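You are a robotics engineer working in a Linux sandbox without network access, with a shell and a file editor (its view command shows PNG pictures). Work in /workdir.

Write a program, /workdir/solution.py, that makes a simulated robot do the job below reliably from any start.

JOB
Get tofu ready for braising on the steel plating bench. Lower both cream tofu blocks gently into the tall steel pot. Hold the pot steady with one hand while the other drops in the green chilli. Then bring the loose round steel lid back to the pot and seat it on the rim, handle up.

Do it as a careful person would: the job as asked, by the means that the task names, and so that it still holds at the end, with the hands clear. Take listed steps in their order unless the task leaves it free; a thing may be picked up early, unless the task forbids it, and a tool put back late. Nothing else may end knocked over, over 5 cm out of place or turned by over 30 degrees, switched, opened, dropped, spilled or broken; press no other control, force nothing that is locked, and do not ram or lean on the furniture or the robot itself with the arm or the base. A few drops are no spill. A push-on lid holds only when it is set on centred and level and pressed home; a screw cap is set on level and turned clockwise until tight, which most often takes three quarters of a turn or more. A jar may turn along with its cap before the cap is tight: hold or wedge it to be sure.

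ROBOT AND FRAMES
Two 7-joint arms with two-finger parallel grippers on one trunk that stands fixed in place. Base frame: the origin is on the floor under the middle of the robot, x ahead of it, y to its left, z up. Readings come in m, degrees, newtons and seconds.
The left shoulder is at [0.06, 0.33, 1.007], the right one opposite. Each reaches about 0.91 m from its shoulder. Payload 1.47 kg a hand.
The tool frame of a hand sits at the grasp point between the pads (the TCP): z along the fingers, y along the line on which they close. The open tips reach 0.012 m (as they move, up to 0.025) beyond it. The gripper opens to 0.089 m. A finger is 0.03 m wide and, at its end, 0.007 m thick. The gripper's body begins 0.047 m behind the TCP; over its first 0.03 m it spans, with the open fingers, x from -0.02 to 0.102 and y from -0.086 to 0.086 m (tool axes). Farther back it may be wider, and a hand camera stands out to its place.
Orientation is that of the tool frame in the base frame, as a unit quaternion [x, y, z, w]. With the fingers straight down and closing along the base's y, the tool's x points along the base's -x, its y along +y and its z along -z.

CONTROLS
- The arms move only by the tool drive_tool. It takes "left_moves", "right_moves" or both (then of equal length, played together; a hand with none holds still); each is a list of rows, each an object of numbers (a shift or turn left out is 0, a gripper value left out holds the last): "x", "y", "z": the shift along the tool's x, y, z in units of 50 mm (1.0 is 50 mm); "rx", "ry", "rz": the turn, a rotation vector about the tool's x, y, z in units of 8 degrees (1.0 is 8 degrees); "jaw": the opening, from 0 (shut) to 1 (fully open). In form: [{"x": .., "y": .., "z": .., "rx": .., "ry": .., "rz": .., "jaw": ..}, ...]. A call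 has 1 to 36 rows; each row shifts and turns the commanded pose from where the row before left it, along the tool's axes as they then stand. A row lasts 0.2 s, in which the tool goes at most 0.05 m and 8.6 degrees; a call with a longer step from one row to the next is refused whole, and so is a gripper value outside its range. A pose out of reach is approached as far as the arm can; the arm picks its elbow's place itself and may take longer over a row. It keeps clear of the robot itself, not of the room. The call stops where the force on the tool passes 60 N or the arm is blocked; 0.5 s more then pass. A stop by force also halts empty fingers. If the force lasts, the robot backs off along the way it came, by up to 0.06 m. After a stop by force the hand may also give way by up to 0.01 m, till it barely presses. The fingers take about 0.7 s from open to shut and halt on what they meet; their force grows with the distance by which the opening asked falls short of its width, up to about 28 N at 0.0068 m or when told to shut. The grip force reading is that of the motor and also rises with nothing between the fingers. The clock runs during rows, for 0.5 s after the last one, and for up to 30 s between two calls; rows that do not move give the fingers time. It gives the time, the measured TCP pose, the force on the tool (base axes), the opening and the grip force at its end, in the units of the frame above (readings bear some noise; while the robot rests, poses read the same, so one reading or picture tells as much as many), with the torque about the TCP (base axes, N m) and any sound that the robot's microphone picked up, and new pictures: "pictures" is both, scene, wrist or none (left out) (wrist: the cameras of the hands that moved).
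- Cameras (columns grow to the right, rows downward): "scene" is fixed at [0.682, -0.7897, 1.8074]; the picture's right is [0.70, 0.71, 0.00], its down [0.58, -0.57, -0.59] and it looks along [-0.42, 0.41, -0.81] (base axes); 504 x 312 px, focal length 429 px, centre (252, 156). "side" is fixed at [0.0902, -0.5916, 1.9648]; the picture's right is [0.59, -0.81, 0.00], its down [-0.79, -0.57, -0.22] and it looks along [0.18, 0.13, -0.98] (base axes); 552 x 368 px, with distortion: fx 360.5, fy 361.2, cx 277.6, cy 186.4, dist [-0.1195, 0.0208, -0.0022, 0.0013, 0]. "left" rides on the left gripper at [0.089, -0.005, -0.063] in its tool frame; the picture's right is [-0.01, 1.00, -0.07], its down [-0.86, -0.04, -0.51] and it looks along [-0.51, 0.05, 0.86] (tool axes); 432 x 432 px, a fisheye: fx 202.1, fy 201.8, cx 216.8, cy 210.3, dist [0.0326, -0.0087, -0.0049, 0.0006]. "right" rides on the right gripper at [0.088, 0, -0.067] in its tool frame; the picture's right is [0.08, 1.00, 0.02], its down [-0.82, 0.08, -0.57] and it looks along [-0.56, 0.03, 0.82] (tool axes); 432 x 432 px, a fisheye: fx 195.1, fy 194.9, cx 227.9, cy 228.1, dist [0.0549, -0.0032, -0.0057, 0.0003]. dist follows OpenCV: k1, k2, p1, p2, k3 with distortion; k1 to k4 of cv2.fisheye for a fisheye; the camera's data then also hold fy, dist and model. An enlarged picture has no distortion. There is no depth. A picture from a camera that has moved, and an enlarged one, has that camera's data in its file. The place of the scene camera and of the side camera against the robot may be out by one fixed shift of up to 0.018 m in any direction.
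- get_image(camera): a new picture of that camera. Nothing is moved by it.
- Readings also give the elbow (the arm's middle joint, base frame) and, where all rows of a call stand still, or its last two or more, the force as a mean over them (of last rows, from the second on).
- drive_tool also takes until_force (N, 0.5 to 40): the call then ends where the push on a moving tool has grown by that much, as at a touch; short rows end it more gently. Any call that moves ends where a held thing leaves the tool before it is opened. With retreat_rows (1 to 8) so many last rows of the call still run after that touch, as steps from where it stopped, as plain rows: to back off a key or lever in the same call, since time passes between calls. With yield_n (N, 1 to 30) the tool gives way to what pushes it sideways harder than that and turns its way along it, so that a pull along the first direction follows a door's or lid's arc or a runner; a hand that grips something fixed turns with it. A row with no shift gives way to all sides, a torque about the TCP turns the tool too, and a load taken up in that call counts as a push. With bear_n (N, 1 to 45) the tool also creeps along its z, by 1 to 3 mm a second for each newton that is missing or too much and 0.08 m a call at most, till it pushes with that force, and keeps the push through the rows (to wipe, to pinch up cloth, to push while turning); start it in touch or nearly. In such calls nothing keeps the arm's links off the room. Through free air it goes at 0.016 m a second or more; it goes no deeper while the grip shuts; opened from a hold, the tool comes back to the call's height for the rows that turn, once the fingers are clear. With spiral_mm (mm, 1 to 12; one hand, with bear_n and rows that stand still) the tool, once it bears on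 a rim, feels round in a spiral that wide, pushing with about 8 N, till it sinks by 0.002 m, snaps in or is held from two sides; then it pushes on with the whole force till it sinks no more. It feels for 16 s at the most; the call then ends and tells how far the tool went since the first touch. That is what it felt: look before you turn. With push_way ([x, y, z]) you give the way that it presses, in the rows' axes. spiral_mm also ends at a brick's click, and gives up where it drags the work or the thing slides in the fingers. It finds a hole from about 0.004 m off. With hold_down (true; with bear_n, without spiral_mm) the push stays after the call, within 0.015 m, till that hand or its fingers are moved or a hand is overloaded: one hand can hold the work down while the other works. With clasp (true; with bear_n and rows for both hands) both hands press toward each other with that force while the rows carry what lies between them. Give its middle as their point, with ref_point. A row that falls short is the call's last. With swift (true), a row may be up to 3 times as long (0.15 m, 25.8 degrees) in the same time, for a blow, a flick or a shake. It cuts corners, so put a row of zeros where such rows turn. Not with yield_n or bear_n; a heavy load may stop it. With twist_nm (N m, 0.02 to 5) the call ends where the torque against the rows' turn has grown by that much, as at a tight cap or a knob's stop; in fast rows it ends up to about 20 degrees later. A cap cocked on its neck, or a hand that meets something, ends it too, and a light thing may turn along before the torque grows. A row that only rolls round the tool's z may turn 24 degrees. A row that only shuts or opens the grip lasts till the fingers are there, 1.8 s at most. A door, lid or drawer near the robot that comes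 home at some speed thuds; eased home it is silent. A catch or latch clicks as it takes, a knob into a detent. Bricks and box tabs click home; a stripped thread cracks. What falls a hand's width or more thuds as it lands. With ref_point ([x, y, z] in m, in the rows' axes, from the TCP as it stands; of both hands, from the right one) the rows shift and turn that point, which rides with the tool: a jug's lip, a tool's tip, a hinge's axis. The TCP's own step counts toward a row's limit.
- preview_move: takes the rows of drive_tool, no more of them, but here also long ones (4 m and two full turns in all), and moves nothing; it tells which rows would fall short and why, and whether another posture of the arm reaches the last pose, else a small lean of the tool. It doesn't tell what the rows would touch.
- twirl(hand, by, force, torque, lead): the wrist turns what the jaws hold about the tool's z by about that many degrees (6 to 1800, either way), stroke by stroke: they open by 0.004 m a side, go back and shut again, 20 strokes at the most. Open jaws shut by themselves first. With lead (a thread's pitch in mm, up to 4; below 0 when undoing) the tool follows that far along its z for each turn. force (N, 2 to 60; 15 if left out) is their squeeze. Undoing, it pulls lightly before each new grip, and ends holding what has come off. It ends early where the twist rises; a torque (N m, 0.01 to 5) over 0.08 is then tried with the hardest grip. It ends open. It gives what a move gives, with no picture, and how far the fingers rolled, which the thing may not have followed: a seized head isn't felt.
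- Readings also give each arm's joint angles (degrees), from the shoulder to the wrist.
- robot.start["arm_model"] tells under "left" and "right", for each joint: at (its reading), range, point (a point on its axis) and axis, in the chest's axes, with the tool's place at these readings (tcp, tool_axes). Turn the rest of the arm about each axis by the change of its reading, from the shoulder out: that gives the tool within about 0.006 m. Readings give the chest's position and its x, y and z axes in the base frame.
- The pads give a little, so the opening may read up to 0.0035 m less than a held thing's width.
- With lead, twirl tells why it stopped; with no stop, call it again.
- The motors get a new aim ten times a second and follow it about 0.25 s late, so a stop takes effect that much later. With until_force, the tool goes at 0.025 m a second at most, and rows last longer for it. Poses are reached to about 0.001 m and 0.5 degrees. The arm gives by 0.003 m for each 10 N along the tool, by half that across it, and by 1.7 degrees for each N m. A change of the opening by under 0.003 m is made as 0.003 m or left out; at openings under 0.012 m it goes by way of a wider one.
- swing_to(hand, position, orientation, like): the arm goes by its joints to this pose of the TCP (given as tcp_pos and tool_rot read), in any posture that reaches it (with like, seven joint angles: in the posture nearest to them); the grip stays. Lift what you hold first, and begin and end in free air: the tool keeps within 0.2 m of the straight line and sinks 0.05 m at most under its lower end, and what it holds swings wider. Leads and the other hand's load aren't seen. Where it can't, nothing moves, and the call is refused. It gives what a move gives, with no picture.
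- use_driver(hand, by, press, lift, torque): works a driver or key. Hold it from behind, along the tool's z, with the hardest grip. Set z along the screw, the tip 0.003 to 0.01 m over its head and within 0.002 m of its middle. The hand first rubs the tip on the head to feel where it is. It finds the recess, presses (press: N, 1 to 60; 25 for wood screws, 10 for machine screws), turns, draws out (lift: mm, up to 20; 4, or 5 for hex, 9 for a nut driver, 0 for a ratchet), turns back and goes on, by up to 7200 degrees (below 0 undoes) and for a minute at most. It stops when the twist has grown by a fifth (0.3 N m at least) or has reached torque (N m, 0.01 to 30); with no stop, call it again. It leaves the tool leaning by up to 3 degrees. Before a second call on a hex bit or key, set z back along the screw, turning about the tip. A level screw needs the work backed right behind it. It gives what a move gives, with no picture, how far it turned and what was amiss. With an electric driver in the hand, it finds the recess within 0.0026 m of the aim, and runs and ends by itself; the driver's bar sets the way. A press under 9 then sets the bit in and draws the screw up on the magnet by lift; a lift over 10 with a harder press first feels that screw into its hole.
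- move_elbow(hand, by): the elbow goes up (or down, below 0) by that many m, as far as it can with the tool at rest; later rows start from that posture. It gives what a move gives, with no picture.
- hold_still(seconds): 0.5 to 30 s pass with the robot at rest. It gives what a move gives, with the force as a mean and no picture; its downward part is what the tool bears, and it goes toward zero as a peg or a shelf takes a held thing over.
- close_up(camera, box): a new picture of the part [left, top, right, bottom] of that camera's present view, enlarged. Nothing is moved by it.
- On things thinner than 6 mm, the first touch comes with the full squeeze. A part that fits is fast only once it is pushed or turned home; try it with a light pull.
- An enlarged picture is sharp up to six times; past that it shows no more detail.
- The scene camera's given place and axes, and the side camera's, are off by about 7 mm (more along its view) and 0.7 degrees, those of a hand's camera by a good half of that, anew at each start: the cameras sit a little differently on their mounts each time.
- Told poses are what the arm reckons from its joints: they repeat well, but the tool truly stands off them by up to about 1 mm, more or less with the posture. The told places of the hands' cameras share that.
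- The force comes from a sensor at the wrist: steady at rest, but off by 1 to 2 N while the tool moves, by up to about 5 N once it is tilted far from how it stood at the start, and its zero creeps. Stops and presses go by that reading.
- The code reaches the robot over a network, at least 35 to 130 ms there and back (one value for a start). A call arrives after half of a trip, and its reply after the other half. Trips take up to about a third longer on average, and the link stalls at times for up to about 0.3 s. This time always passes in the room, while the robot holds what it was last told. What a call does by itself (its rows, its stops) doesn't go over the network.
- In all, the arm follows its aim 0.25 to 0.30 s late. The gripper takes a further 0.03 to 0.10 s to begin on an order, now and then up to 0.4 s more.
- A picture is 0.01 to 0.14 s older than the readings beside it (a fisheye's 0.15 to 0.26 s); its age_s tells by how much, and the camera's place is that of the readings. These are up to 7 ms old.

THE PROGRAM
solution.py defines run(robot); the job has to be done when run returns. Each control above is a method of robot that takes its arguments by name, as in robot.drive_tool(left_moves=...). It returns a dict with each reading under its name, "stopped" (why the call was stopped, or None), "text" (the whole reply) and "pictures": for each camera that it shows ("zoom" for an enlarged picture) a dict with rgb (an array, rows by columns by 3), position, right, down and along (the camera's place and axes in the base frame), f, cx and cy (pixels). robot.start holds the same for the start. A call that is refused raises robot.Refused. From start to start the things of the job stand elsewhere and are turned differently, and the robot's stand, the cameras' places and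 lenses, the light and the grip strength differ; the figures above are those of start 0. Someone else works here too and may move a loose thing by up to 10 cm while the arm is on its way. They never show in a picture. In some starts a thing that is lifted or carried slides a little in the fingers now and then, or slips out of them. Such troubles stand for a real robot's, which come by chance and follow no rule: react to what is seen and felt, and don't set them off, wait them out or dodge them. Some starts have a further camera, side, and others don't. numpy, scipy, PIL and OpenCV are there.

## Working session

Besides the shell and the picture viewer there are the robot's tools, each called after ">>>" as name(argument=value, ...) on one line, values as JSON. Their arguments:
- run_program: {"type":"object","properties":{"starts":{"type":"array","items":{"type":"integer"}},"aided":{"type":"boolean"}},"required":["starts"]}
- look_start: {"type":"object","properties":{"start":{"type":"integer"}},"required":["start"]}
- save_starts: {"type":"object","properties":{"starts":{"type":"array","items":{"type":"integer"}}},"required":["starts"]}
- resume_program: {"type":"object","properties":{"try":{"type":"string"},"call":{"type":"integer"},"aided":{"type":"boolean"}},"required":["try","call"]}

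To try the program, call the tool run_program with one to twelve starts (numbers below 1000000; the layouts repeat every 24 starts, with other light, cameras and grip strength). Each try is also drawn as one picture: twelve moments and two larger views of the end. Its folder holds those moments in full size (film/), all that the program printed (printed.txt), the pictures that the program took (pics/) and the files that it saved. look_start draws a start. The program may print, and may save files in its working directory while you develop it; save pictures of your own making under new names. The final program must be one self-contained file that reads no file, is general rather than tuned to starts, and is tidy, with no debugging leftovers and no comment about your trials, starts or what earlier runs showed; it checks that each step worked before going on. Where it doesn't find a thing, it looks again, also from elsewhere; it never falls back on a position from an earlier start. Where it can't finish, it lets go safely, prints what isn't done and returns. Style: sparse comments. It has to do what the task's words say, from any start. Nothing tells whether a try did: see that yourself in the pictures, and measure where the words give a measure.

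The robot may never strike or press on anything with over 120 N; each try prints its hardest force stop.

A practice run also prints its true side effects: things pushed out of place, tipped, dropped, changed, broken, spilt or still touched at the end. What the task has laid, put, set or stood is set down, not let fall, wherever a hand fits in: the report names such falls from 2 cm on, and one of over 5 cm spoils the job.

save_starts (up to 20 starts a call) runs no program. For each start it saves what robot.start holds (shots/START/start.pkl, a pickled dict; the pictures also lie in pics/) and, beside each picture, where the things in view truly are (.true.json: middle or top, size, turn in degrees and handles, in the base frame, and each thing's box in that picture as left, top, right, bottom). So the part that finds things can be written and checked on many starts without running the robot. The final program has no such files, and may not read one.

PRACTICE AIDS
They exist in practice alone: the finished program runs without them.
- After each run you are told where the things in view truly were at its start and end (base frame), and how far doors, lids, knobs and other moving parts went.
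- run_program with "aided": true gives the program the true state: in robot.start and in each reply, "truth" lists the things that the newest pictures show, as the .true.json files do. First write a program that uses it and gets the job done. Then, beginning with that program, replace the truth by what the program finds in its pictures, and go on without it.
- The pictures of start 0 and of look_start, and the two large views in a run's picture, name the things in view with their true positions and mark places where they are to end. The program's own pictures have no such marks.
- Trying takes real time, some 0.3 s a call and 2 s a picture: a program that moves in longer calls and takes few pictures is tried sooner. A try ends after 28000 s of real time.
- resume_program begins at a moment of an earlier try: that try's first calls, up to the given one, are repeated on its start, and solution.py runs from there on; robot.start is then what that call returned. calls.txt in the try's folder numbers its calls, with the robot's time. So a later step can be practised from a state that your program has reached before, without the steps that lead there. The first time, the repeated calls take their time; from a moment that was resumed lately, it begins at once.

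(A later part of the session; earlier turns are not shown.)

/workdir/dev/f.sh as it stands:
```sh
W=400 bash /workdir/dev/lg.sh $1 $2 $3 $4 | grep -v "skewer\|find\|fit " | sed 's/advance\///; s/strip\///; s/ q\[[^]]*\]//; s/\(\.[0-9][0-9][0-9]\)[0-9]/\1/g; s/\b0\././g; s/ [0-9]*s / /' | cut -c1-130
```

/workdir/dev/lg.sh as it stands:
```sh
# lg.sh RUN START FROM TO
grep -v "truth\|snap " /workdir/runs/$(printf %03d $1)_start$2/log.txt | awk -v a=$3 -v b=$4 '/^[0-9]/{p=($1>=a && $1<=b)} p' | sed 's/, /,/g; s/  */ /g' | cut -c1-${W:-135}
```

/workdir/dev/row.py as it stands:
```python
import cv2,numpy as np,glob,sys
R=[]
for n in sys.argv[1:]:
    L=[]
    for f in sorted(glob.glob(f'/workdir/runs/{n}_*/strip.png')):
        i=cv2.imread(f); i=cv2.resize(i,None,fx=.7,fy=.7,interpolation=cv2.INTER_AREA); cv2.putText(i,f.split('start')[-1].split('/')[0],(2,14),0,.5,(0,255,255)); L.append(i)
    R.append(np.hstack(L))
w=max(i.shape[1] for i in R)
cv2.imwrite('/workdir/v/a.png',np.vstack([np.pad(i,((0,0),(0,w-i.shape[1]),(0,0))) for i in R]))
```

```bash
cd /workdir; cat src/74_tofu.py src/76_chilli.py src/90_run.py
```

```text
# ---------------------------------------------------------------- the tofu

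SQUEEZES = np.arange(0.0035, 0.013, 0.001)
POT_TILT, POT_OFFSET = 10, 0.022
CRAMPED = 6.5


def tipping_grips(block):
    """Slanted grips on a flat block's width, from which it can be turned onto its end."""
    yaw, tilt, ahead = choices([0, 180], [50, 45, 55, 40, -30, -22], [0.002, -0.007, 0.011])
    tips = (np.sign(tilt) * ahead)[:, None] * heading(yaw) + np.outer(low_tips(tilt), UP)
    width = block.size[1] * block.scale
    return fingertips(tips, pointing_down(yaw, tilt), width), 30 * np.abs(ahead - 0.002) + 0.4 * (tilt < 0), width


def plain_grips(block, lengthwise):
    yaw, tilt, roll, ahead = choices([90 * lengthwise, 180 + 90 * lengthwise], [0, 15, 30, -15], [0, 10, -10],
                                     [0, 0.01, -0.01, 0.02, -0.02])
    width = block.size[0 if lengthwise else 1] * block.scale
    tips = ahead[:, None] * heading(yaw) + np.outer(low_tips(tilt, roll, width + 0.014), UP)
    cost = 40 * np.abs(ahead) + np.abs(tilt) / 100 + np.abs(roll) / 15 + 0.2 * lengthwise
    return fingertips(tips, pointing_down(yaw, tilt, roll), width), cost, width


def top_grips(block):
    """Grips on the top of an upright block's thin sides."""
    yaw = np.array([0, 180])
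    width = block.size[1] * block.scale
    tips = -0.006 * (block.size == Block.ON_END) * heading(yaw) + (block.size[2] * block.scale - 0.019) * UP
    return fingertips(tips, pointing_down(yaw, POT_TILT), width), np.zeros(2), width


def plan_place(room, block, grip, size):
    """The best places to put the block down in that attitude, such that its next grip fits there."""
    arm, obstacles = room.near, room.near.obstacles(block)
    hold = inv(block.pose) @ grip.pose
    if size != block.size:
        upright = turn(np.pi / 2 * UP) @ turn([0, np.copysign(np.pi / 2, hold[0, 2]), 0])
        hold = frame(size[2] * block.scale / 2 * UP, upright) @ frame(-block.size[2] * block.scale / 2 * UP) @ hold
    after = replace(block, size=size)
    nexts, next_costs, width = tipping_grips(after) if size == Block.FLAT else top_grips(after)
    nexts = nexts[next_costs == 0][::2] if size == Block.FLAT else nexts
    spots = room.spots(block.foot, 0.35, 0.05, [block])
    k, yaw = choices(np.arange(len(spots)), np.arange(0, 360, 15))
    stands = frame(spots[k], turn(np.outer(np.radians(yaw), UP)))
    poses = stands @ hold
    cost = (2 * norm(spots[k] - block.foot) + tight(room.free(spots[k], [block]), 0.05, 0.08)
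            + np.abs(wrap(azimuth(poses[:, :3, 1]) - azimuth(grip.pose[:3, 1]))) / 300)
    found = ranked(cost, in_turn(
        lambda some: arm.penalty(poses[some], grip.opening, obstacles),
        lambda some: np.min([arm.penalty(stands[some] @ pose, width + 0.014, obstacles) for pose in nexts], axis=0)))
    found = list(itertools.islice(found, 30))[::5]
    afters = [replace(after, foot=spots[k[best]], yaw=yaw[best]) for _, best in found]
    return found and (grip.cost + found[0][0], grip, [after.pose @ hold for after in afters], afters)


def best_move(room, block, reluctance):
    """A plan to stand a flat block on its end or, where the hand has no room for its next grip, to move a block."""
    arm, plans = room.near, []
    flat = block.size == Block.FLAT
    if flat:
        for grip in itertools.islice(grips(arm, block, *tipping_grips(block)), 4):
            plans += filter(None, [plan_place(room, block, grip, Block.ON_END)])
            if plans and plans[-1][0] < grip.cost + 1:
                break
    if not plans or min(plan[0] for plan in plans) > reluctance:
        families = [plain_grips(block, False), plain_grips(block, True)]
        options = heapq.merge(*[grips(arm, block, *family) for family in families], key=lambda grip: grip.cost)
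        moves = filter(None, (plan_place(room, block, grip, block.size) for grip in itertools.islice(options, 3)))
        plans += [(cost + reluctance - 1, *rest) for cost, *rest in itertools.islice(moves, 1)]
    return min(plans, key=lambda plan: plan[0], default=None)


def rearrange(room, block, grip, poses, afters):
    pick(room, block, grip, grip.width - SQUEEZES)
    lift(room.near)
    block.become(afters[set_down(room.near, poses, grip.opening)])


def lower(room, block, grip, taken):
    """Lowers an upright block onto the pot's floor, away from the places already taken."""
    arm, pot = room.near, room.pot
    pick(room, block, grip, grip.width - SQUEEZES)
    lift(arm)
    blocked = []

    def plan():
        yaw = np.arange(0, 360, 10)
        poses = frame(pot.rim + POT_OFFSET * heading(yaw), pointing_down(yaw, POT_TILT))
        poses[:, 2, 3] += pot.foot[2] + Pot.FLOOR - carried(poses[0], arm.load)[:, 2].min()
        cost = arm.penalty(poses, arm.gap, arm.obstacles(pot), 0.2)
        for place in taken:
            cost = cost + tight(np.abs(wrap(yaw - azimuth(place) - pot.yaw)), 110, 200)
        for way in blocked:
            cost = cost + (np.abs(wrap(yaw - way)) < 15)
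        order = np.argsort(cost if taken else cost + np.minimum(np.roll(cost, 18), 2))
        return few(poses[order[np.isfinite(cost[order])]], 6, "reach into the pot")

    for attempt in range(3):
        pose = hover_over_pot(room, plan)
        hover = arm.pose
        arm.feel(raised(pose, -0.008), 1.5)
        arm.check_grip()
        if arm.pose[2, 3] < pose[2, 3] + 0.018 or attempt == 2:
            break
        blocked.append(azimuth(pose[:3, 0]))
        arm.move(hover, 0.02)
    if arm.pose[2, 3] > pot.rim[2] - 0.02:
        raise Trouble("the tofu doesn't go into the pot")
    let_go(arm, grip.width + 0.004, pot.rim[2] + 0.06 - arm.pose[2, 3])


def advance(room, block, taken, tries):
    """Takes a block one step on: off the tongs, onto its end, or into the pot."""
    tongs, views = room.tongs, room.locate(block)
    if tongs and tongs.distance(block.middle) < 0.1 and not room.spot(tongs, views, 0.06):
        room.locate(tongs)
    depth, _, entry, _ = skewer(tongs, block) if tongs else (-1, 0, 0, 0)
    at_tip = entry > Tongs.TIP
    caught = depth > 0 and not tries[strip] if at_tip else depth > -0.005
    if caught:
        room.homes.setdefault(tongs, tongs.pose)
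        if depth < 0.006 and not at_tip and tries[nudge_tongs] <= tries[strip]:
            nudge_tongs(room, block)
            tries[nudge_tongs] += 1
            return
        if tries[strip] == 3:
            raise Hopeless("a tofu block is stuck fast on the tongs")
        step, plan = strip, functools.partial(best_strip, room, block)
    else:
        grip = block.size != Block.FLAT and next(grips(room.near, block, *top_grips(block)), None)
        if grip:
            return lower(room, block, grip, taken)
        step, plan = rearrange, functools.partial(best_move, room, block, 2 + tries[rearrange])
    cost, *how = plan() or [np.inf]
    if cost > CRAMPED * (1 + tries[make_way]) and make_way(room, block, plan, cost - 1.5):
        tries[make_way] += 1
    elif how:
        step(room, block, *how)
        tries[step] += 1
    else:
        raise Blocked("there is no room to work on the tofu")


def tofu_into_pot(room):
    pot, tongs = room.pot, room.tongs
    taken, tries = [], collections.defaultdict(collections.Counter)

    def one_more(view):
        inside = [block for block, score in find(Block(), [view], pot.place(Pot.FLOOR * UP), 0.06) if score > 0.55]
        taken[:] = [pot.local(block.foot) for block in inside] or [pot.local(room.blocks[0].foot)]
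        return len(inside) + len(room.blocks) > 2

    room.blocks.sort(key=lambda block: -tongs.distance(block.middle) if tongs else 0)
    for _ in range(24):
        block = room.blocks[0]
        with recovering(room):
            if landed_in_pot(room, block, one_more):
                room.blocks.remove(block)
                if room.blocks:
                    continue
                restore(room, tongs, carry_tongs, 0.03)
                return restore(room, pot, slide_pot, 0.018)
            advance(room, block, taken, tries[block])
    raise Trouble("every try went wrong")


# ---------------------------------------------------------------- the chilli

def chilli_grips(chilli):
    way, tilt, roll, along = choices([0, 180], [0, 12, 25, 40, -10, -20], [0, 10, -10, 20, -20], np.arange(-0.02, 0.041, 0.01))
    width = 2 * Chilli.RADIUS * chilli.scale
    tips = xyz(along, 0, low_tips(tilt, roll, width + 0.01) - 0.001)
    cost = 25 * np.abs(along - 0.02) + np.abs(tilt) / 40 + np.abs(roll) / 15
    return fingertips(tips, pointing_down(way, tilt, roll), width), cost, width


def handle_grips():
    """Poses in the pot's frame that pinch the wire of either handle, and what each costs."""
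    x, y, z = Pot.EAR
    wires = np.array([(x, 0, 0), (x, 0.018, 0), (x, -0.018, 0), (0.102, y, 90), (0.102, -y, -90)])
    k, side, slope, skew, flip = choices(np.arange(len(wires)), [0, 180], np.radians([0, 15, 30, 45, 60]),
                                         np.radians([0, 20, -20, 40, -40, 60, -60]), [1, -1])
    out, along = heading(wires[k, 2]), heading(wires[k, 2] + 90)
    c, s = np.cos(slope)[:, None], np.sin(slope)[:, None]
    fingers = np.sin(skew)[:, None] * along - np.cos(skew)[:, None] * (c * out + s * UP)
    closing = flip[:, None] * (c * UP - s * out)
    poses = fingertips(xyz(wires[k, 0], wires[k, 1], z) + 0.013 * fingers,
                       np.stack([np.cross(closing, fingers), closing, fingers], -1), 0.01)
    return frame(R=turn(np.outer(np.radians(side), UP))) @ poses, 0.1 * k + slope / 4 + np.abs(skew) / 2


def drop_poses(room, pot):
    """Poses with the chilli in the middle of the pot and as deep as the hand fits, the best first."""
    arm = room.near
    yaw, tilt, depth = choices(np.arange(0, 360, 20), [0, 10, 20], np.arange(0.04, 0.091, 0.01))
    R = pointing_down(yaw, tilt)
    middle = (arm.load.min(0) + arm.load.max(0)) / 2
    poses = frame(pot.rim - np.outer(depth, UP) - R @ middle, R)
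    walls, obstacles = [OpenPot(**vars(pot))], arm.obstacles(room.pot)
    found = ranked(30 * (0.09 - depth), in_turn(
        lambda some: tight(arm.hand_room(poses[some], 0.028, walls, arm.load), 0.002, 0.006),
        lambda some: arm.penalty(poses[some], 0.028, obstacles, 0.12)))
    return (poses[k] for _, k in found)


def plan_hold(room, pot):
    """The far hand's grips on a handle that leave the near arm its room, the best first."""
    near, far = room.near, room.far
    poses, cost = handle_grips()
    poses[:, :3, 3] += (pot.scale - 1) * poses[:, :3, 3]
    poses = pot.pose @ poses
    obstacles = [thing for thing in room.things() if thing is not room.pot] + [OpenPot(**vars(pot))]
    away = azimuth(pot.foot - near.chain.shoulder)
    obstacles += [near.shape(frame(pot.rim + z * UP, pointing_down(away, 10)), 0.02) for z in (-0.06, 0.06)]
    found = ranked(cost, in_turn(lambda some: far.penalty(poses[some], 0.03, obstacles, 0),
                                 lambda some: far.penalty(poses[some] @ frame(-0.06 * UP), 0.03, obstacles) / 2))
    return ((total, poses[k]) for total, k in found)


def holding_place(room):
    """The nearest pose to which the pot can be slid so that the far hand reaches a handle with ease."""
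    near, far, pot = room.near, room.far, room.pot
    spots, spot_costs = pot_spots(room)
    k, swing = choices(np.arange(len(spots)), np.arange(-75, 76, 25))
    ears = spots[k, None] + Pot.EAR[0] * heading(pot.yaw + swing[:, None] + [-25, 0, 25, 155, 180, 205]) + Pot.EAR[2] * UP
    cost = (spot_costs[k] + np.abs(swing) / 100
            + tight(0.9 - norm(ears - far.chain.shoulder).min(1), 0, 0.15) + tight(room.bench.distance(ears).min(1), 0.01, 0.04)
            + tight(rod_distance(near.chain.shoulder, far.chain.shoulder, spots[k] + 0.15 * UP), 0.08, 0.2)
            + tight(norm(ears - near.chain.shoulder).min(1), 0.11, 0.15))
    places = [replace(pot, foot=spots[k[i]], yaw=pot.yaw + swing[i]) for i in range(len(k))]
    found = ranked(cost, lambda some: [next(plan_hold(room, places[i]), [np.inf])[0] / 3 for i in some], 4)
    return places[few(found, 1, "hold the pot")[0][1]].pose


def hold_pot(room):
    """Grips a handle with the far hand, while the near hand waits beside the pot and watches it."""
    far, pot = room.far, room.pot
    for _ in range(3):
        room.locate(pot, azimuth(far.chain.shoulder - pot.foot) - 40 * far.chain.outward)
        poses = [pose for _, pose in few(plan_hold(room, pot), 5, "hold the pot")]
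        pose = poses[far.travel(*[pose @ frame(-0.06 * UP) for pose in poses], gap=0.03)]
        if room.agrees(pot, room.snap(pot.rim, 0.17)[1:], 0.7):
            blocked = far.feel(pose, 3) and far.miss(pose) > 0.008
            far.jaw(0.03 * blocked)
            if blocked or not far.grips_something():
                raise Trouble("the fingers missed the pot's handle")
            return
        far.withdraw(0.03)
    raise Trouble("the pot keeps moving")


def drop_in(room):
    near, far, pot = room.near, room.far, room.pot
    poses = few(drop_poses(room, pot), 8, "reach into the pot")
    pose = poses[near.travel(*[over_rim(room, pose) for pose in poses])]
    near.check_grip()
    near.feel(pose, 2)
    if carried(near.pose, near.load)[:, 2].max() > pot.rim[2] - 0.01 or not far.grips_something():
        raise Trouble("the chilli doesn't go into the held pot")
    let_go(near, 0.028, pot.rim[2] + 0.06 - near.pose[2, 3])
    far.withdraw(0.03)


def chilli_into_pot(room):
    near, pot, chilli = room.near, room.pot, room.chilli
    holds = 0

    def green(view):
        floor = level_grid(pot.place(0.02 * UP), 0.07, 0.001)
        return (view.sample(view.tints, view.project(floor))[..., GREEN - CREAM] > 0.15).sum() > 60

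    for _ in range(12):
        with recovering(room):
            if landed_in_pot(room, chilli, green):
                room.chilli = None
                return restore(room, pot, slide_pot, 0.018)
            if holds > 2 or next(plan_hold(room, pot), [np.inf])[0] > 5:
                holds = 0
                slide_pot(room, holding_place(room))
                room.locate(pot)
            else:
                room.locate(chilli)
                grip, = few(grips(near, chilli, *chilli_grips(chilli), (0.016, 0.008)), 1, "take the chilli")
                pick(room, chilli, grip, np.arange(grip.width + 0.002, 0.006, -0.0004), 1.4)
                lift(near)
                holds += 1
                hold_pot(room)
                drop_in(room)
    raise Trouble("every try went wrong")


def run(robot):
    room = Room(robot)
    steps = [("both tofu blocks into the pot", tofu_into_pot),
             ("the chilli into the held pot", chilli_into_pot),
             ("the lid onto the pot", lid_onto_pot)]
    try:
        room.survey()
        while steps:
            steps[0][1](room)
            steps.pop(0)
    except (Trouble, robot.Refused) as trouble:
        print(f"Stopped, since {trouble}. Not done: {'; '.join(name for name, _ in steps)}.")
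    clear_hands(room)
    with contextlib.suppress(Trouble):
        room.near.park()
```

```bash
cd /workdir; python3 dev/row.py 104; bash dev/f.sh 104 132 0 400 | cut -c1-200 | tail -70
```

```text
1 park/swing l[.329,.329,1.247] F[.6,.4,-.4] g88.9/.1 
2 swing r[.439,-.417,1.203] F[.2,.1,.3] g88.9/.0 
3 travel r[.503,-.415,.914] F[.2,-.1,.4] g81.9/.0 
4 move r[.502,-.415,.889] F[-.1,.0,.0] g81.9/.1 
5 feel/move r[.503,-.416,.853] F[.0,-.1,.1] g81.9/.1 
6 squeeze/jaw r[.504,-.416,.854] F[-.1,-.1,2.0] g62.4/4.2 
7 move r[.503,-.416,.898] F[-.2,-.2,-1.3] g62.4/3.8 
8 travel r[.401,-.505,1.079] F[-.1,.1,-1.2] g62.4/3.0 
9 jaw r[.401,-.505,1.080] F[-.1,.0,-.2] g82.3/.2 
10 move r[.401,-.505,1.139] F[-.2,-.1,-.3] g82.3/.1 
 NOROUTE
 NOROUTE
11 slide_pot/pick/travel r[.477,-.510,1.067] F[-.3,.0,.2] g30.0/.0 
12 slide_pot/pick/move r[.477,-.510,1.040] F[-.1,-.1,.1] g30.0/.1 
13 slide_pot/pick/feel/move r[.477,-.510,1.004] F[.1,-.2,.1] g30.0/.1 
14 slide_pot/pick/jaw r[.477,-.510,1.004] F[-1.4,.1,.1] g2.7/25.7 
15 slide_pot r[.377,-.511,1.004] F[1.0,-.5,-4.7] g2.7/25.4 
16 slide_pot/let_go/jaw r[.377,-.512,1.005] F[.0,-.2,-.3] g30.0/.1 
17 slide_pot/let_go/move r[.377,-.511,1.066] F[.0,-.2,.1] g30.0/.1 
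18 pick/travel r[.685,-.342,.921] F[.1,.3,.1] g21.8/.0 
19 pick/move r[.683,-.341,.895] F[.1,.2,.0] g21.8/.1 
20 pick/feel/move r[.683,-.341,.861] F[-.1,-.1,-.2] g21.8/.1 
21 pick/jaw r[.683,-.341,.861] F[-.3,.3,.1] g3.9/26.3 
22 lift/move r[.682,-.341,.905] F[.4,.0,-2.8] g3.9/26.6 
23 travel r[.487,-.436,.986] F[.0,-.5,-1.9] g3.9/25.8 
24 move r[.488,-.435,.950] F[-.1,-.5,-2.0] g3.9/25.7 
25 travel l[.443,-.340,1.025] F[.0,.3,-.4] g55.0/.1 
26 feel/move l[.490,-.362,.991] F[-.3,.7,-.3] g55.0/.1 
27 jaw l[.490,-.363,.991] F[-.3,1.0,-.1] g17.9/28.3 
28 jaw r[.488,-.436,.950] F[.0,-.6,.2] g10.1/.1 
29 push_off/move r[.492,-.454,.986] F[-.2,-.6,.4] g10.1/.0 
30 push_off/move r[.493,-.508,.937] F[-.3,-.4,.4] g10.1/.0 
31 push_off r[.487,-.469,.894] F[.0,-5.9,4.2] g10.5/.8 
32 push_off r[.485,-.465,.891] F[.8,-4.6,2.6] g10.5/1.7 
33 push_off r[.484,-.458,.882] F[.4,-1.4,.2] g10.1/.0 
34 wipe/move l[.487,-.306,1.042] F[-.1,.8,-2.9] g17.9/28.3 
35 regrip/jaw r[.485,-.459,.883] F[-.2,-.6,.3] g35.9/.1 
36 regrip/feel/move r[.485,-.378,1.002] F[-.3,-.7,.5] g35.9/.1 
37 regrip/jaw r[.485,-.378,1.002] F[1.8,-.4,.3] g3.9/25.9 
38 withdraw/jaw l[.488,-.307,1.042] F[-.1,.5,-.4] g55.4/.0 
39 withdraw/move l[.440,-.282,1.069] F[.0,.6,-.5] g55.4/.0 
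40 withdraw/park/travel l[.330,.329,1.246] F[.4,.5,-.8] g55.4/.2 
41 lift/move r[.485,-.378,1.047] F[-.3,-.7,-1.9] g3.9/25.8 
42 travel r[.684,-.340,.936] F[.0,.1,-1.8] g3.9/26.0 
43 look/travel l[.304,-.172,1.088] F[-.2,.5,-.6] g55.4/.1 
47 park/travel l[.330,.329,1.248] F[.3,.2,-.4] g55.4/.0 
48 set_down/travel r[.684,-.341,.900] F[.1,-.1,-2.1] g3.9/26.1 
49 set_down/feel/move r[.684,-.340,.863] F[.9,-.9,1.0] g3.9/25.5 TOUCH
50 set_down/let_go/jaw r[.683,-.340,.861] F[.2,.1,-.1] g21.8/.1 
51 set_down/let_go/move r[.683,-.340,.921] F[.1,-.1,-.3] g21.8/.2 
52 travel r[.408,-.424,1.041] F[.1,-.1,.2] g21.8/.2 
cpu 39.1891155
```

View /workdir/v/a.png

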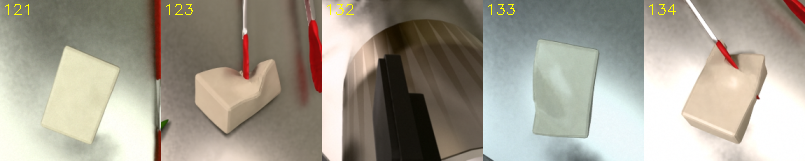

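```bash
cd /workdir; cat src/70_grips.py src/71_pot.py src/78_lid.py
```

```text
# ---------------------------------------------------------------- picking and placing

@dataclass
class Grip:
    cost: float
    pose: np.ndarray
    width: float
    opening: float


def fingertips(tips, R, width):
    return frame(tips - tip_reach(width) * R[..., 2], R)


def low_tips(tilt, roll=0.0, opening=0.0):
    """The height of the fingertips' middle at which their lowest corner just clears the bench."""
    return 0.003 + 0.016 * np.abs(np.sin(np.radians(tilt))) + (opening / 2 + 0.007) * np.abs(np.sin(np.radians(roll)))


def grips(arm, thing, poses, cost, width, slacks=(0.014, 0.007)):
    """The grips that fit, the best first. The poses are in the thing's frame."""
    poses, obstacles = thing.pose @ poses, arm.obstacles(thing)
    cost = cost + tight(arm.hand_room(poses, width, obstacles), 0.002, 0.012)

    def with_slack(slack):
        found = ranked(cost + 80 * (slacks[0] - slack), lambda some: arm.penalty(poses[some], width + slack, obstacles))
        return (Grip(total, poses[k], width, width + slack) for total, k in found)

    return heapq.merge(*map(with_slack, slacks), key=lambda grip: grip.cost)


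def pick(room, thing, grip, gaps=None, firm=3.3):
    """Takes hold of a thing after a last look; softly, if there are gaps to try."""
    arm = room.near
    arm.origin = grip
    arm.travel(raised(grip.pose, 0.06), gap=grip.opening)
    wide, zoom = room.snap(grip.pose[:3, 3], 0.09)
    if not room.agrees(thing, [zoom], 0.6) or room.glance(wide, thing):
        raise Trouble(f"the {thing.NAME} or something near it has moved")
    arm.move(raised(grip.pose, 0.035))
    if arm.feel(grip.pose, 4) and arm.miss(grip.pose) > 0.005:
        raise Trouble(f"the fingers met something above the {thing.NAME}")
    if gaps is None:
        arm.jaw(0.0)
    else:
        arm.squeeze(gaps, firm)
    if not arm.grips_something():
        arm.jaw(grip.opening)
        raise Trouble(f"the fingers missed the {thing.NAME}")
    arm.take(thing)


def lift(arm):
    arm.move(raised(arm.pose, 0.045), 0.012)
    arm.check_grip()


def let_go(arm, opening, rise=0.06):
    arm.leave()
    arm.jaw(opening)
    arm.move(raised(arm.pose, rise), 0.02)


def set_down(arm, poses, opening, force=1.5):
    """Puts the load down at the first of the poses that the arm gets to, and gives its number."""
    k = arm.travel(*[raised(pose, 0.04) for pose in poses])
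    arm.check_grip()
    arm.feel(raised(poses[k], -0.008), force)
    let_go(arm, opening)
    return k


def clear_hands(room):
    """Takes the far hand away, and puts back what the near one holds."""
    near, far = room.near, room.far
    with contextlib.suppress(Trouble):
        if far.miss(far.rest) > 0.01:
            far.withdraw(0.045)
    with contextlib.suppress(Trouble):
        if near.held:
            set_down(near, [near.origin.pose], near.origin.opening)
    with contextlib.suppress(Trouble):
        if not near.held and near.pose[2, 3] < room.height + 0.22:
            let_go(near, near.gap + 0.004, room.height + 0.23 - near.pose[2, 3])


@contextlib.contextmanager
def recovering(room):
    try:
        yield
    except Hopeless:
        raise
    except Trouble as trouble:
        print(f"Trying again, since {trouble}.")
        clear_hands(room)
        if room.near.origin:
            room.near.failed.append(room.near.origin.pose)


def restore(room, thing, bring, within):
    """Brings a thing that had to be moved back to its place."""
    home = room.homes.get(thing)
    if home is None:
        return
    for _ in range(4):
        with recovering(room):
            room.locate(thing)
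            if norm(thing.body() - carried(home, thing.local(thing.body()))).mean() < within:
                return
            bring(room, home)
    print(f"Not done: putting the {thing.NAME} back.")


def over_rim(room, pose):
    return raised(pose, room.pot.rim[2] + 0.025 - carried(pose, room.near.load)[:, 2].min())


def hover_over_pot(room, plan):
    """Brings the load over the rim above one of the planned poses, looking until the pot is surely below."""
    arm, pot = room.near, room.pot
    for _ in range(4):
        poses, before = plan(), pot.foot
        hovers = [over_rim(room, pose) for pose in poses]
        k = arm.travel(*hovers)
        arm.check_grip()
        if not room.spot(pot, room.snap(pot.rim, 0.2), 0.13):
            room.locate(pot)
        elif norm(pot.foot - before) < 0.012:
            arm.move(frame(pot.foot - before) @ hovers[k])
            return frame(pot.foot - before) @ poses[k]
    raise Trouble("the pot keeps moving")


def landed_in_pot(room, thing, shown):
    """Whether a thing that left the hand over the pot is in it: shown by a picture, or else nowhere around it."""
    pot = room.pot
    if norm(thing.foot - pot.foot) > Pot.RADIUS + 0.02:
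        return False
    room.locate(pot)
    if shown(room.snap(pot.foot, 0.1)[1]):
        return True
    try:
        room.locate(thing)
    except Lost:
        return True
    return False


# ---------------------------------------------------------------- shifting the pot

def pot_spots(room):
    """Places to which the pot can be slid in a straight line, and what each costs."""
    pot = room.pot
    spots = room.spots(pot.foot, 0.3, 0.07, [pot])
    ways = np.linspace(pot.foot, spots, 8)
    room_on_way = np.min([thing.distance(ways) for thing in room.things() if thing is not pot], axis=0)
    spots = spots[room_on_way.min(0) > min(0.095, room_on_way[0, 0] - 0.003)]
    return spots, 6 * norm(spots - pot.foot) + tight(room.bench.room(spots), 0.07, 0.095)


def slide_pot(room, target):
    """Draws the pot over the bench by its rim."""
    arm, pot = room.near, room.pot
    yaw, side, tilt = choices(np.arange(0, 360, 15), [90, -90], [0, 15])
    tips = pot.scale * (Pot.RADIUS - 0.002) * heading(yaw) + (pot.scale * Pot.HEIGHT - 0.028) * UP
    poses = fingertips(tips, pointing_down(yaw + side, tilt), 0.006)
    cost = np.abs(wrap(yaw + pot.yaw - azimuth(target[:3, 3] - pot.foot), 180)) / 60 + tilt / 40
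    cost += arm.penalty(target @ poses, 0.03, arm.obstacles(pot))
    grip, = few(grips(arm, pot, poses, cost, 0.006, (0.024,)), 1, "take the pot")
    path = straight(pot.pose, target, 0.004) @ inv(pot.pose) @ grip.pose
    pick(room, pot, grip)
    room.homes.setdefault(pot, pot.pose)
    try:
        arm.follow(path, until_force=20)
    finally:
        let_go(arm, grip.opening)



def make_way(room, thing, plan, limit):
    """Slides the pot away from a thing, if that makes a plan for it cheaper than limit. A plan begins with its cost."""
    pot, tried, found = room.pot, [room.pot.foot], []
    spots, cost = pot_spots(room)
    for k in np.argsort(cost - 4 * norm(spots - thing.foot)):
        if len(found) < 3 and len(tried) < 9 and norm(spots[k] - tried).min() > 0.045:
            tried.append(spots[k])
            room.pot = replace(pot, foot=spots[k])
            found += [(there[0] + 3 * cost[k], k) for there in [plan()] if there and there[0] < limit]
    room.pot = pot
    if found:
        slide_pot(room, replace(pot, foot=spots[min(found)[1]]).pose)
        room.locate(pot)
    return bool(found)

# ---------------------------------------------------------------- the lid

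def lid_grips(lid):
    way, tilt, roll, along = choices([0, 180], [0, 15, 30, -15], [0, 12, -12], [0, 0.012, -0.012])
    R = pointing_down(way, tilt, roll)
    tips = xyz(along, 0, Lid.BAR_HEIGHT * lid.scale) + 0.016 * R[..., 2]
    return fingertips(tips, R, 0.009), 40 * np.abs(along) + np.abs(tilt) / 60 + np.abs(roll) / 20, 0.009


def seat_lid(room):
    """Lowers the held lid onto the rim, with the camera over a handle to see that the pot is still there."""
    arm, pot, lid = room.near, room.pot, room.lid
    for _ in range(3):
        yaw = np.arange(0, 360, 10)
        poses = frame(pot.rim, turn(np.outer(np.radians(yaw), UP))) @ inv(arm.held[lid])
        cost = np.abs(wrap(azimuth(poses[:, :3, 0]) - pot.yaw, 180)) / 40
        found = ranked(cost, lambda some: arm.penalty(poses[some], 0.03, arm.obstacles()))
        poses = [poses[k] for _, k in few(found, 8, "seat the lid")]
        pose = poses[arm.travel(*[raised(pose, 0.03) for pose in poses])]
        arm.check_grip()
        views = room.snap(pot.rim + 0.08 * pose[:3, 0], 0.2)
        if room.agrees(pot, views, 0.5):
            arm.feel(raised(pose, -0.008), 4)
            let_go(arm, 0.03)
            lid.foot = pot.rim
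            return
        room.locate(pot)
    raise Trouble("the pot keeps moving")


def lid_onto_pot(room):
    arm, pot, lid = room.near, room.pot, room.lid
    for _ in range(7):
        with recovering(room):
            if norm(lid.foot - pot.foot) < Pot.RADIUS:
                lid.foot = at_height(lid.foot, pot.rim[2])
            room.locate(lid)
            if norm(lid.foot - pot.rim) < 0.005:
                return
            pick(room, lid, *few(grips(arm, lid, *lid_grips(lid), (0.02, 0.012)), 1, "take the lid"))
            lift(arm)
            seat_lid(room)
    raise Trouble("every try went wrong")
```

```bash
cd /workdir; cat src/50_arm.py src/60_room.py
```

```text
# ---------------------------------------------------------------- moving an arm

class Arm:
    """One arm: where it may go among the things of the room, and going there."""

    def __init__(self, room, name):
        self.room, self.name = room, name
        self.chain = Chain(room.robot.start, name)
        self.held, self.load, self.origin, self.other = {}, None, None, None
        self.failed = []

    def read(self, key):
        return np.array(self.room.latest[f"{self.name}_{key}"], float)

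    @property
    def pose(self):
        return frame(self.read("tcp_pos"), Rotation.from_quat(self.read("tool_rot")).as_matrix())

    @property
    def joints(self):
        return np.radians(self.read("joint angles"))

    @property
    def gap(self):
        return float(np.clip(self.read("finger_gap"), 0, 0.089))

    def take(self, *things):
        self.held = {thing: inv(self.pose) @ thing.pose for thing in things}
        self.load = carried(inv(self.pose), np.vstack([thing.body() for thing in things]))

    def leave(self):
        """Notes that what the hand held now lies below it."""
        for thing, relative in self.held.items():
            now = self.pose @ relative
            thing.foot, thing.yaw = at_height(now[:3, 3], self.room.height), azimuth(now[:3, 0])
        self.held, self.load = {}, None

    def grips_something(self):
        return self.gap > 0.002 and self.read("finger_force") > 0.7

    def check_grip(self):
        if not self.grips_something():
            self.leave()
            raise Dropped(f"the {self.name} hand is empty")

    def shape(self, pose=None, gap=None):
        if pose is None:
            return ArmShape(self.pose, self.gap, self.chain.balls(self.joints[None])[0])
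        return ArmShape(pose, gap, self.chain.balls(self.chain.solve(pose[None])[0])[0])

    def obstacles(self, *skip):
        return [thing for thing in self.room.things() if thing not in skip] + [self.other.shape()]

    def hand_room(self, poses, gap, obstacles, load=None):
        """The least distance of the hand and its load from the obstacles and the bench, at each pose."""
        local = hand_points(round(gap, 3))
        points = carried(poses, local if load is None else np.vstack([local, load]))
        room = np.min([norm(points[..., :2] - self.chain.shoulder[:2]) - 0.09, norm(points[..., :2]) - 0.06], axis=0)
        for thing in obstacles:
            near = thing.distance(carried(poses, -0.08 * UP[None]))[:, 0] < (0.2 if load is None else 0.35)
            room[near] = np.minimum(room[near], thing.distance(points[near]))
        slim = np.r_[local[:, 2] > -0.02, np.ones(points.shape[1] - len(local), bool)]
        return (np.minimum(room, points[..., 2] - self.room.height + 0.02 * slim) - 0.002 * ~slim).min(1)

    def arm_room(self, q, obstacles):
        centres = self.chain.balls(q)[:, :-4]
        room = [thing.distance(centres) for thing in obstacles] + [centres[..., 2] - self.room.height]
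        return (np.min(room, axis=0) - Chain.BALLS[:-4]).min(1)

    def penalty(self, poses, gap, obstacles, lift=0.05, load=None):
        """How awkward each pose is, together with the pose that much above it."""
        def posture(some, by):
            q, miss = self.chain.solve(raised(poses[some], by))
            return (self.chain.strain(q, miss) + tight(self.arm_room(q, obstacles), 0.008, 0.04)) / 2

        again = sum((norm((poses - pose)[:, :3, 3]) < 0.07) & (np.abs(poses - pose).max((1, 2)) < 0.15) for pose in self.failed)
        return again + in_turn(lambda some: tight(self.hand_room(poses[some], gap, obstacles, load), 0.002, 0.02),
                               lambda some: posture(some, 0), lambda some: posture(some, lift))(np.arange(len(poses)))

    def route(self, start, joints, goal, gap, step=0.045, obstacles=None):
        """Poses, one for each row, that lead up, across and down to goal."""
        centre, obstacles = at_height(self.chain.shoulder, 0), obstacles or self.obstacles()
        a, b = start[:3, 3] - centre, goal[:3, 3] - centre
        change = Rotation.from_matrix(goal[:3, :3] @ start[:3, :3].T).as_quat()
        short = wrap(2 * np.arctan2(change[2], change[3]), 2 * np.pi)
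        ends = self.hand_room(np.stack([start, goal]), gap, obstacles, self.load) - 0.003
        tops = np.r_[max(a[2], b[2]) + np.arange(0, 0.33, 0.04), (a[2] + b[2]) / 2, min(a[2], b[2])]
        shapes = [(0, 1, 0.02), (0.2, 1, 0.02), (0, 0.8, 0.02), (0.3, 0.7, 0.015), (0, 1, 0.008), (0.4, 0.6, 0.008)]
        for (first, last, margin), top, spin in itertools.product(shapes, tops, [short, short - np.copysign(2 * np.pi, short)]):
            lean = rotvec(start[:3, :3].T @ turn(-spin * UP) @ goal[:3, :3])
            share, z, need = [], [], []
            for s0, s1, z0, z1, room in [(0, first, a[2], top, ends[0]), (first, last, top, top, margin),
                                         (last, 1, top, b[2], ends[1])]:
                n = int(np.ceil(max(np.hypot((s1 - s0) * 1.1 * norm((b - a)[:2]), z1 - z0) / step,
                                    (s1 - s0) * np.degrees(np.hypot(spin, norm(lean))) / 7.5)))
                share, z = np.r_[share, np.linspace(s0, s1, n + 1)[1:]], np.r_[z, np.linspace(z0, z1, n + 1)[1:]]
                need += [min(room, margin)] * n
            radius = norm(a[:2]) + share * (norm(b[:2]) - norm(a[:2]))
            way = heading(azimuth(a) + share * wrap(azimuth(b) - azimuth(a)))
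            path = frame(centre + radius[:, None] * way + np.outer(z, UP),
                         turn(np.outer(share * spin, UP)) @ start[:3, :3] @ turn(np.outer(share, lean)))
            if (self.hand_room(path, gap, obstacles, self.load) < need).any():
                continue
            q = self.chain.track(joints, path)
            if q is not None and self.arm_room(q, obstacles).min() > 0:
                return path
        return None

    def follow(self, path, gap=None, **options):
        """Drives through the poses; True if a touch ended it."""
        rows, last = [], self.pose
        for pose in path:
            step = inv(last) @ pose
            twist = rotvec(step[:3, :3])
            n = int(max(norm(step[:3, 3]) / 0.049, np.degrees(norm(twist)) / 8.4)) + 1
            for i in range(n):
                values = np.r_[step[:3, 3] @ turn(twist * i / n) / 0.05, np.degrees(twist) / 8] / n
                rows.append(dict(zip(("x", "y", "z", "rx", "ry", "rz"), values.tolist())))
            last = pose
        if gap is not None:
            rows[0]["jaw"] = min(gap / 0.089, 1)
        for first in range(0, len(rows), 36):
            stopped = self.room.call("drive_tool", **{f"{self.name}_moves": rows[first:first + 36]}, **options)["stopped"]
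            if stopped and "left the tool" in stopped:
                self.leave()
                raise Dropped(f"the {self.name} hand lost what it held")
            if stopped and "as was asked" not in stopped:
                raise Trouble(stopped)
            if stopped:
                return True
        return False

    def miss(self, goal):
        step = inv(self.pose) @ goal
        return norm(step[:3, 3]) + 0.1 * norm(rotvec(step[:3, :3]))

    def move(self, goal, step=0.03, **options):
        """Goes straight to goal; True if a touch ended it."""
        touched = self.follow(straight(self.pose, goal, step), **options)
        if not touched and self.miss(goal) > 0.015:
            raise Trouble(f"the {self.name} arm fell short")
        return touched

    def feel(self, goal, force):
        """Creeps toward goal; True if something pushes back before it gets there."""
        rest = self.read("ft_force")
        for _ in range(5):
            if not self.move(goal, 0.004, until_force=force):
                return False
            if norm(self.read("ft_force") - rest) > 0.6 * force:
                break
        return True

    def jaw(self, *gaps):
        self.room.call("drive_tool", **{f"{self.name}_moves": [{"jaw": min(gap / 0.089, 1)} for gap in gaps]})

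    def squeeze(self, gaps, firm):
        """Tries each gap until the fingers press that firmly. They make no small steps, so they open before each."""
        for gap in gaps:
            self.jaw(min(self.gap, gap + 0.002) + 0.0045, gap)
            if self.read("finger_force") > firm:
                return

    def swing(self, goal, joints=None):
        """Goes by the joints, as a rule into the posture with the elbow up; only for free air."""
        like = np.degrees(self.chain.solve(goal[None])[0][0] if joints is None else joints)
        try:
            self.room.call("swing_to", hand=self.name, position=goal[:3, 3].tolist(), like=like.tolist(),
                           orientation=Rotation.from_matrix(goal[:3, :3]).as_quat().tolist())
        except self.room.robot.Refused:
            return False
        return self.miss(goal) < 0.01

    def travel(self, *goals, gap=None, step=None):
        """Goes to the first of the goals to which there is a way, and gives its number."""
        step = step or (0.025 if self.held else 0.045)
        if self.miss(goals[0]) < 0.002:
            self.follow(goals[:1], gap)
            return 0
        for attempt in range(2):
            for k, goal in enumerate(goals):
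                path = self.route(self.pose, self.joints, goal, max(self.gap, gap or 0), step)
                if path is not None:
                    self.follow(path, gap)
                    if self.miss(goal) < 0.008:
                        return k
            if self.held or attempt:
                break
            self.unwind(goals[0])
        self.failed += goals
        raise Blocked(f"the {self.name} arm found no way")

    def high_poses(self, near):
        """Poses in free air above near, the most alike first."""
        inward, upright = choices(np.arange(0, 0.3, 0.04), [0, 0.5, 1])
        way = unit(at_height(near[:3, 3] - self.chain.shoulder, 0))
        poses = frame(at_height(near[:3, 3], self.room.height + 0.36) - np.outer(inward, way),
                      turn(np.outer(upright, np.cross(near[:3, 2], -UP))) @ near[:3, :3])
        found = ranked(5 * inward + upright / 2, lambda some: self.penalty(poses[some], self.gap, self.obstacles(), 0))
        return [poses[k] for _, k in found]

    def unwind(self, goal):
        """Rises into free air and there takes a posture from which goal is easy to reach."""
        here = self.pose
        top = self.room.height + 0.36
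        if here[2, 3] < top - 0.03:
            lifts = raised(here, np.arange(0.02, top - here[2, 3], 0.02)[:, None])
            self.follow([*lifts[self.chain.solve(lifts)[1] < 0.001], *self.high_poses(here)[:1]] or lifts)
        if self.pose[2, 3] < top - 0.08:
            return
        for pose in self.high_poses(goal)[:10]:
            back = self.chain.track(self.chain.solve(goal[None])[0][0], straight(goal, pose, 0.02))
            if back is not None and self.route(pose, back[-1], goal, self.gap) is not None and self.swing(pose, back[-1]):
                return

    @property
    def rest(self):
        return frame(self.chain.shoulder + [0.27, 0, 0.24], pointing_down(10 * self.chain.outward))

    def park(self):
        if self.miss(self.rest) > 0.01 and not (self.pose[2, 3] > self.room.height + 0.33 and self.swing(self.rest)):
            self.travel(self.rest)

    def withdraw(self, opening):
        self.jaw(opening)
        self.move(self.pose @ frame(-0.06 * UP), 0.015)
        self.park()


# ---------------------------------------------------------------- keeping track of the room

class Room:
    """What the robot knows of the bench and the things on it. As a rule the near hand's camera does the looking."""

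    def __init__(self, robot):
        self.robot, self.latest = robot, robot.start
        self.near, self.far = Arm(self, "right"), Arm(self, "left")
        self.near.other, self.far.other = self.far, self.near
        self.mount = np.zeros(6)
        self.height = self.bench = self.pot = self.lid = self.chilli = self.tongs = None
        self.blocks, self.homes = [], {}
        self.sides = itertools.cycle((50, -50))

    def call(self, control, **arguments):
        self.latest = {**self.latest, **getattr(self.robot, control)(**arguments)}
        return self.latest

    def things(self):
        return [thing for thing in (self.bench, self.pot, self.lid, self.chilli, self.tongs, *self.blocks)
                if thing and thing not in self.near.held]

    def cover(self, thing):
        """What may hide a thing from the camera."""
        return None if thing is self.pot or thing.foot[2] > self.height + 0.1 else self.pot

    def snap(self, target, half, arm=None):
        """The whole picture, and an enlarged one of what lies within half of target."""
        arm = arm or self.near
        mount = self.mount if arm is self.near else np.zeros(6)
        self.call("hold_still", seconds=0.5)
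        wide = View(self.call("get_image", camera=arm.name)["pictures"][arm.name], arm.pose, arm.gap, arm.load)
        size = len(wide.rgb)
        reach = int(min(wide.f[0] * np.arctan2(half, norm(target - wide.position)), 0.34 * size))
        u, v = np.clip(wide.project(target), reach, size - reach).astype(int).tolist()
        zoom = self.call("close_up", camera=arm.name, box=[u - reach, v - reach, u + reach, v + reach])["pictures"]["zoom"]
        return [wide.correct(mount), View(zoom, arm.pose, arm.gap, arm.load).correct(mount)]

    def lookouts(self, target, above, yaw, tilt, arm=None):
        """Poses from which the camera looks down on target, the best first. A load stays over the bare bench."""
        arm = arm or self.near
        outward = azimuth(target - arm.chain.shoulder)
        yaws, tilts, back, aside = choices(outward + np.arange(-150, 151, 15), [0, 15, 30, 45], np.arange(0, 0.33, 0.03),
                                           [0.03, 0.06, 0.09] if arm.held else [0])
        R = pointing_down(yaws, tilts)
        eyes = at_height(target, self.height + above) - np.outer(back, heading(outward)) - aside[:, None] * heading(yaws)
        poses = frame(eyes - R @ [0.088, 0, -0.065], R)
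        sight = np.einsum("ni,nij->nj", unit(target - eyes), R)
        cost = 12 * back + np.abs(wrap(yaws - yaw)) / 120 + np.abs(tilts - tilt) / 40
        cost[(sight[:, 0] < -0.55) | (sight[:, 0] > 0.15) | (np.abs(sight[:, 1]) > 0.5)] = np.inf
        if arm.held:
            cost += tight(norm((poses[:, :3, 3] - target)[:, :2]), 0.11, 0.15) + tight(self.bench.room(poses[:, :3, 3]), 0, 0.08)
        obstacles = arm.obstacles()
        found = ranked(cost, in_turn(
            lambda some: tight(arm.hand_room(poses[some], arm.gap, obstacles, arm.load), 0.025, 0.04),
            lambda some: arm.penalty(poses[some], arm.gap, obstacles, 0, arm.load)))
        return (poses[k] for _, k in found)

    def look(self, target, above, half, yaw=None, arm=None):
        arm = arm or self.near
        yaw = azimuth(arm.pose[:3, 1]) + 90 if yaw is None else yaw
        poses = few(self.lookouts(target, above, yaw, 15, arm), 16, "look from")[::3]
        if not arm.held and abs(arm.joints[2]) > 0.9:
            arm.unwind(poses[0])
        arm.travel(*poses)
        return self.snap(target, half, arm)

    def survey(self):
        """Finds the pot in the first pictures, then looks along the bench on both sides of it."""
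        hands = {arm.name: arm.pose for arm in (self.near, self.far)}
        guesses = pot_guesses([View(picture, hands.get(name)) for name, picture in self.robot.start["pictures"].items()])
        safe = min(pose[2, 3] for pose in hands.values()) - 0.42
        for attempt in range(5):
            guess = guesses[0]
            self.near, self.far = sorted((self.near, self.far), key=lambda arm: norm(arm.chain.shoulder - guess.foot))
            self.height = max(guess.foot[2], min(safe, guess.foot[2] + 0.04))
            self.far.park()
            views = self.sweep(guess.foot)
            found = [pair for z in np.arange(-0.075, 0.08, 0.015)
                     for pair in find(Pot(), views[::2], guess.foot + z * UP, 0.2, count=1, rise=0.006)]
            pot, score = max(found, key=lambda pair: pair[1])
            if score < 0.25:
                guesses.append(guesses.pop(0))
                continue
            self.pot, self.height, guesses[0] = pot, pot.foot[2], pot
            close = self.take_stock(views)
            unmoved = all(self.agrees(thing, views, 0.4, 0.02) for thing in close)
            if attempt > 1 or (unmoved and not any(self.lacks(view, pot) for view in views[::2])):
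                return self.measure(views, close)
        raise Lost("the pot is nowhere to be seen")

    def sweep(self, centre):
        views = []
        for along, yaw, tilt in [(-0.3, 20, 30), (-0.15, 100, 0), (0, -110, 30), (0.15, -30, 0), (0.3, 70, 15)]:
            target = at_height(centre - self.near.chain.outward * along * heading(azimuth(centre) + 90), self.height)
            poses = self.lookouts(target, 0.46, azimuth(target - self.near.chain.shoulder) + yaw, tilt)
            if any(self.near.swing(pose) for pose in itertools.islice(poses, 4)):
                views += self.snap(target, 0.36)
        self.mount = calibrate(views)
        return [view.correct(self.mount) for view in views]

    def take_stock(self, views):
        """Finds every thing. Gives, for each, the pictures that showed it from close by."""
        foot = self.pot.foot
        tongs, score = find(Tongs(), views, foot, 0.62, self.pot, 2)[0]
        self.tongs = tongs if score > Tongs.SURE else None
        self.blocks, self.chilli, self.lid = [Block(foot), Block(foot)], Chilli(foot), Lid(foot)
        close = {thing: self.seek(thing, views) for thing in (*self.blocks, self.chilli, self.lid)}
        return {**close, self.pot: self.locate(self.pot)}

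    def measure(self, views, close):
        """Maps the bench, feels its height, and fits the things' places and sizes to that."""
        views = views + [view for pair in close.values() for view in pair]
        self.mount = calibrate(views)
        views = [view.correct(self.mount) for view in views]
        small = [thing for thing in (self.chilli, self.tongs, *self.blocks) if thing]
        self.bench = Bench(views, self.pot, self.lid, small)
        self.touch_bench()
        for thing in (self.pot, self.lid, *small):
            thing.foot = at_height(thing.foot, self.height)
            its_views, cover = close.get(thing, views)[1:], self.cover(thing)
            sized = fit(thing, its_views, cover, grow=0.02)[0]
            thing.become(sized if abs(sized.scale - 1) > 0.025 else fit(thing, its_views, cover)[0])

    def spots(self, centre, half, room, skip=()):
        """Places on the bench with that much free room around them."""
        spots = level_grid(at_height(centre, self.height), half, 0.025).reshape(-1, 3)
        spots = spots[self.free(spots, skip) >= room]
        return spots[np.argsort(norm(spots - centre))]

    def free(self, points, skip=()):
        loose = [thing.distance(points) for thing in self.things() if thing is not self.bench and thing not in skip]
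        return np.min([self.bench.room(points), *loose], axis=0)

    def touch_bench(self):
        arm = self.near
        centre = (self.pot.foot + self.blocks[0].foot + self.blocks[1].foot) / 3
        spots = self.spots(centre, 0.35, 0.04)
        k, yaw = choices(np.arange(len(spots)), np.arange(0, 360, 30))
        poses = frame(spots[k] + tip_reach(0.02) * UP, pointing_down(yaw))
        cost = 4 * norm(spots[k] - centre) + tight(self.free(spots[k]), 0.04, 0.07)
        for _, best in ranked(cost, lambda some: arm.penalty(poses[some], 0.02, arm.obstacles())):
            arm.travel(raised(poses[best], 0.05), gap=0.02)
            arm.move(raised(poses[best], 0.015))
            touched = arm.feel(raised(poses[best], -0.015), 4)
            height = arm.pose[2, 3] - tip_reach(0.02)
            arm.move(raised(poses[best], 0.05))
            if touched and abs(height - self.height) < 0.01:
                self.height = height
            return

    def inspect(self, thing, yaw):
        return self.look(thing.middle, 0.39 if self.near.held else 0.32 if self.cover(thing) else 0.44, 0.17, yaw)

    def locate(self, thing, yaw=None):
        """Looks at a thing afresh and notes where it is now. Gives the pictures that showed it."""
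        outward = azimuth(thing.foot - self.near.chain.shoulder)
        ways, wides = [yaw, outward + 60, outward - 60], []
        for _ in range(4):
            before = thing.foot
            views = self.inspect(thing, ways[len(wides) % 3])
            if not self.spot(thing, views[1:], 0.13):
                wides.append(views[0])
            elif norm(thing.foot - before) < 0.04:
                self.glance(views[0], thing)
                return views
        return self.seek(thing, wides or views)

    def leads(self, thing, views):
        """Where a thing may be: by these pictures first, then by new ones from all along the bench."""
        yield from self.sightings(thing, views, at_height(thing.foot, self.height), 0.6, 6)[:3]
        shoulder = self.near.chain.shoulder
        for aside in (20, -20, 0, 45, -45, 70, -70):
            with contextlib.suppress(Blocked):
                place = at_height(shoulder + 0.48 * heading(azimuth(thing.foot - shoulder) + aside), self.height)
                yield from self.sightings(thing, self.look(place, 0.42, 0.31)[1:], place, 0.28, 4)[:2]

    def seek(self, thing, views):
        """Checks the leads from close by until one is sure, or else takes the best. Gives its pictures."""
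        checked, best = [], (0.7, None, None)
        for _, guess in self.leads(thing, views):
            if any(norm(guess.foot - place) < 0.03 for place in checked):
                continue
            checked.append(guess.foot)
            with contextlib.suppress(Blocked):
                pair = self.inspect(guess, azimuth(guess.foot - self.near.chain.shoulder) + next(self.sides))
                for sureness, seen in self.sightings(thing, pair[1:], guess.foot, 0.04, 1):
                    if sureness > best[0]:
                        best = sureness, seen, pair
            if best[0] > 1:
                break
        if best[1] is None:
            raise Lost(f"the {thing.NAME} is nowhere to be seen")
        thing.become(best[1])
        return best[2]

    def sightings(self, thing, views, centre, half, count):
        """(sureness, look-alike), the surest first. 1 is sure, and being at the thing's last place adds to it."""
        twins = [block for block in self.blocks if block is not thing] if isinstance(thing, Block) else []
        found = []
        for seen, score in find(thing, views, centre, half, self.cover(thing), count):
            moved = norm(seen.foot - thing.foot)
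            on_bench = self.bench is None or self.bench.room(seen.foot) > 0 or moved < 0.13
            if on_bench and all(norm(seen.foot - twin.foot) > 0.038 for twin in twins):
                found.append((score / thing.SURE + 0.3 * (moved < 0.02), seen))
        return sorted(found, key=lambda pair: -pair[0])

    def spot(self, thing, views, half):
        """Moves a thing to where the pictures show it; False if they don't."""
        found = self.sightings(thing, views, thing.foot, half, 2)
        sure = bool(found) and found[0][0] > 1
        if sure:
            thing.become(found[0][1])
        return sure

    def agrees(self, thing, views, share, within=0.008):
        """Whether the pictures show a thing where it is believed to be."""
        seen, score = fit(thing, views, self.cover(thing), shift=0.002)
        return score > share * thing.SURE and norm(seen.foot - thing.foot) < within

    def lacks(self, view, thing):
        """Whether a picture shows the thing's place without the thing."""
        shown = view.sees(thing.place(thing.outline()[:, :3]), self.cover(thing))
        return shown.mean() > 0.7 and not self.agrees(thing, [view], 0.7, 0.025)

    def glance(self, view, *known):
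        """Notices other things that are plainly no longer where they were; True if there are any."""
        moved = False
        for thing in self.things():
            if thing not in (self.bench, *known) and norm((thing.middle - view.position)[:2]) < 0.33:
                before = thing.foot
                if self.lacks(view, thing) and self.spot(thing, [view], 0.13):
                    moved |= norm(thing.foot - before) > 0.02
        return moved
```

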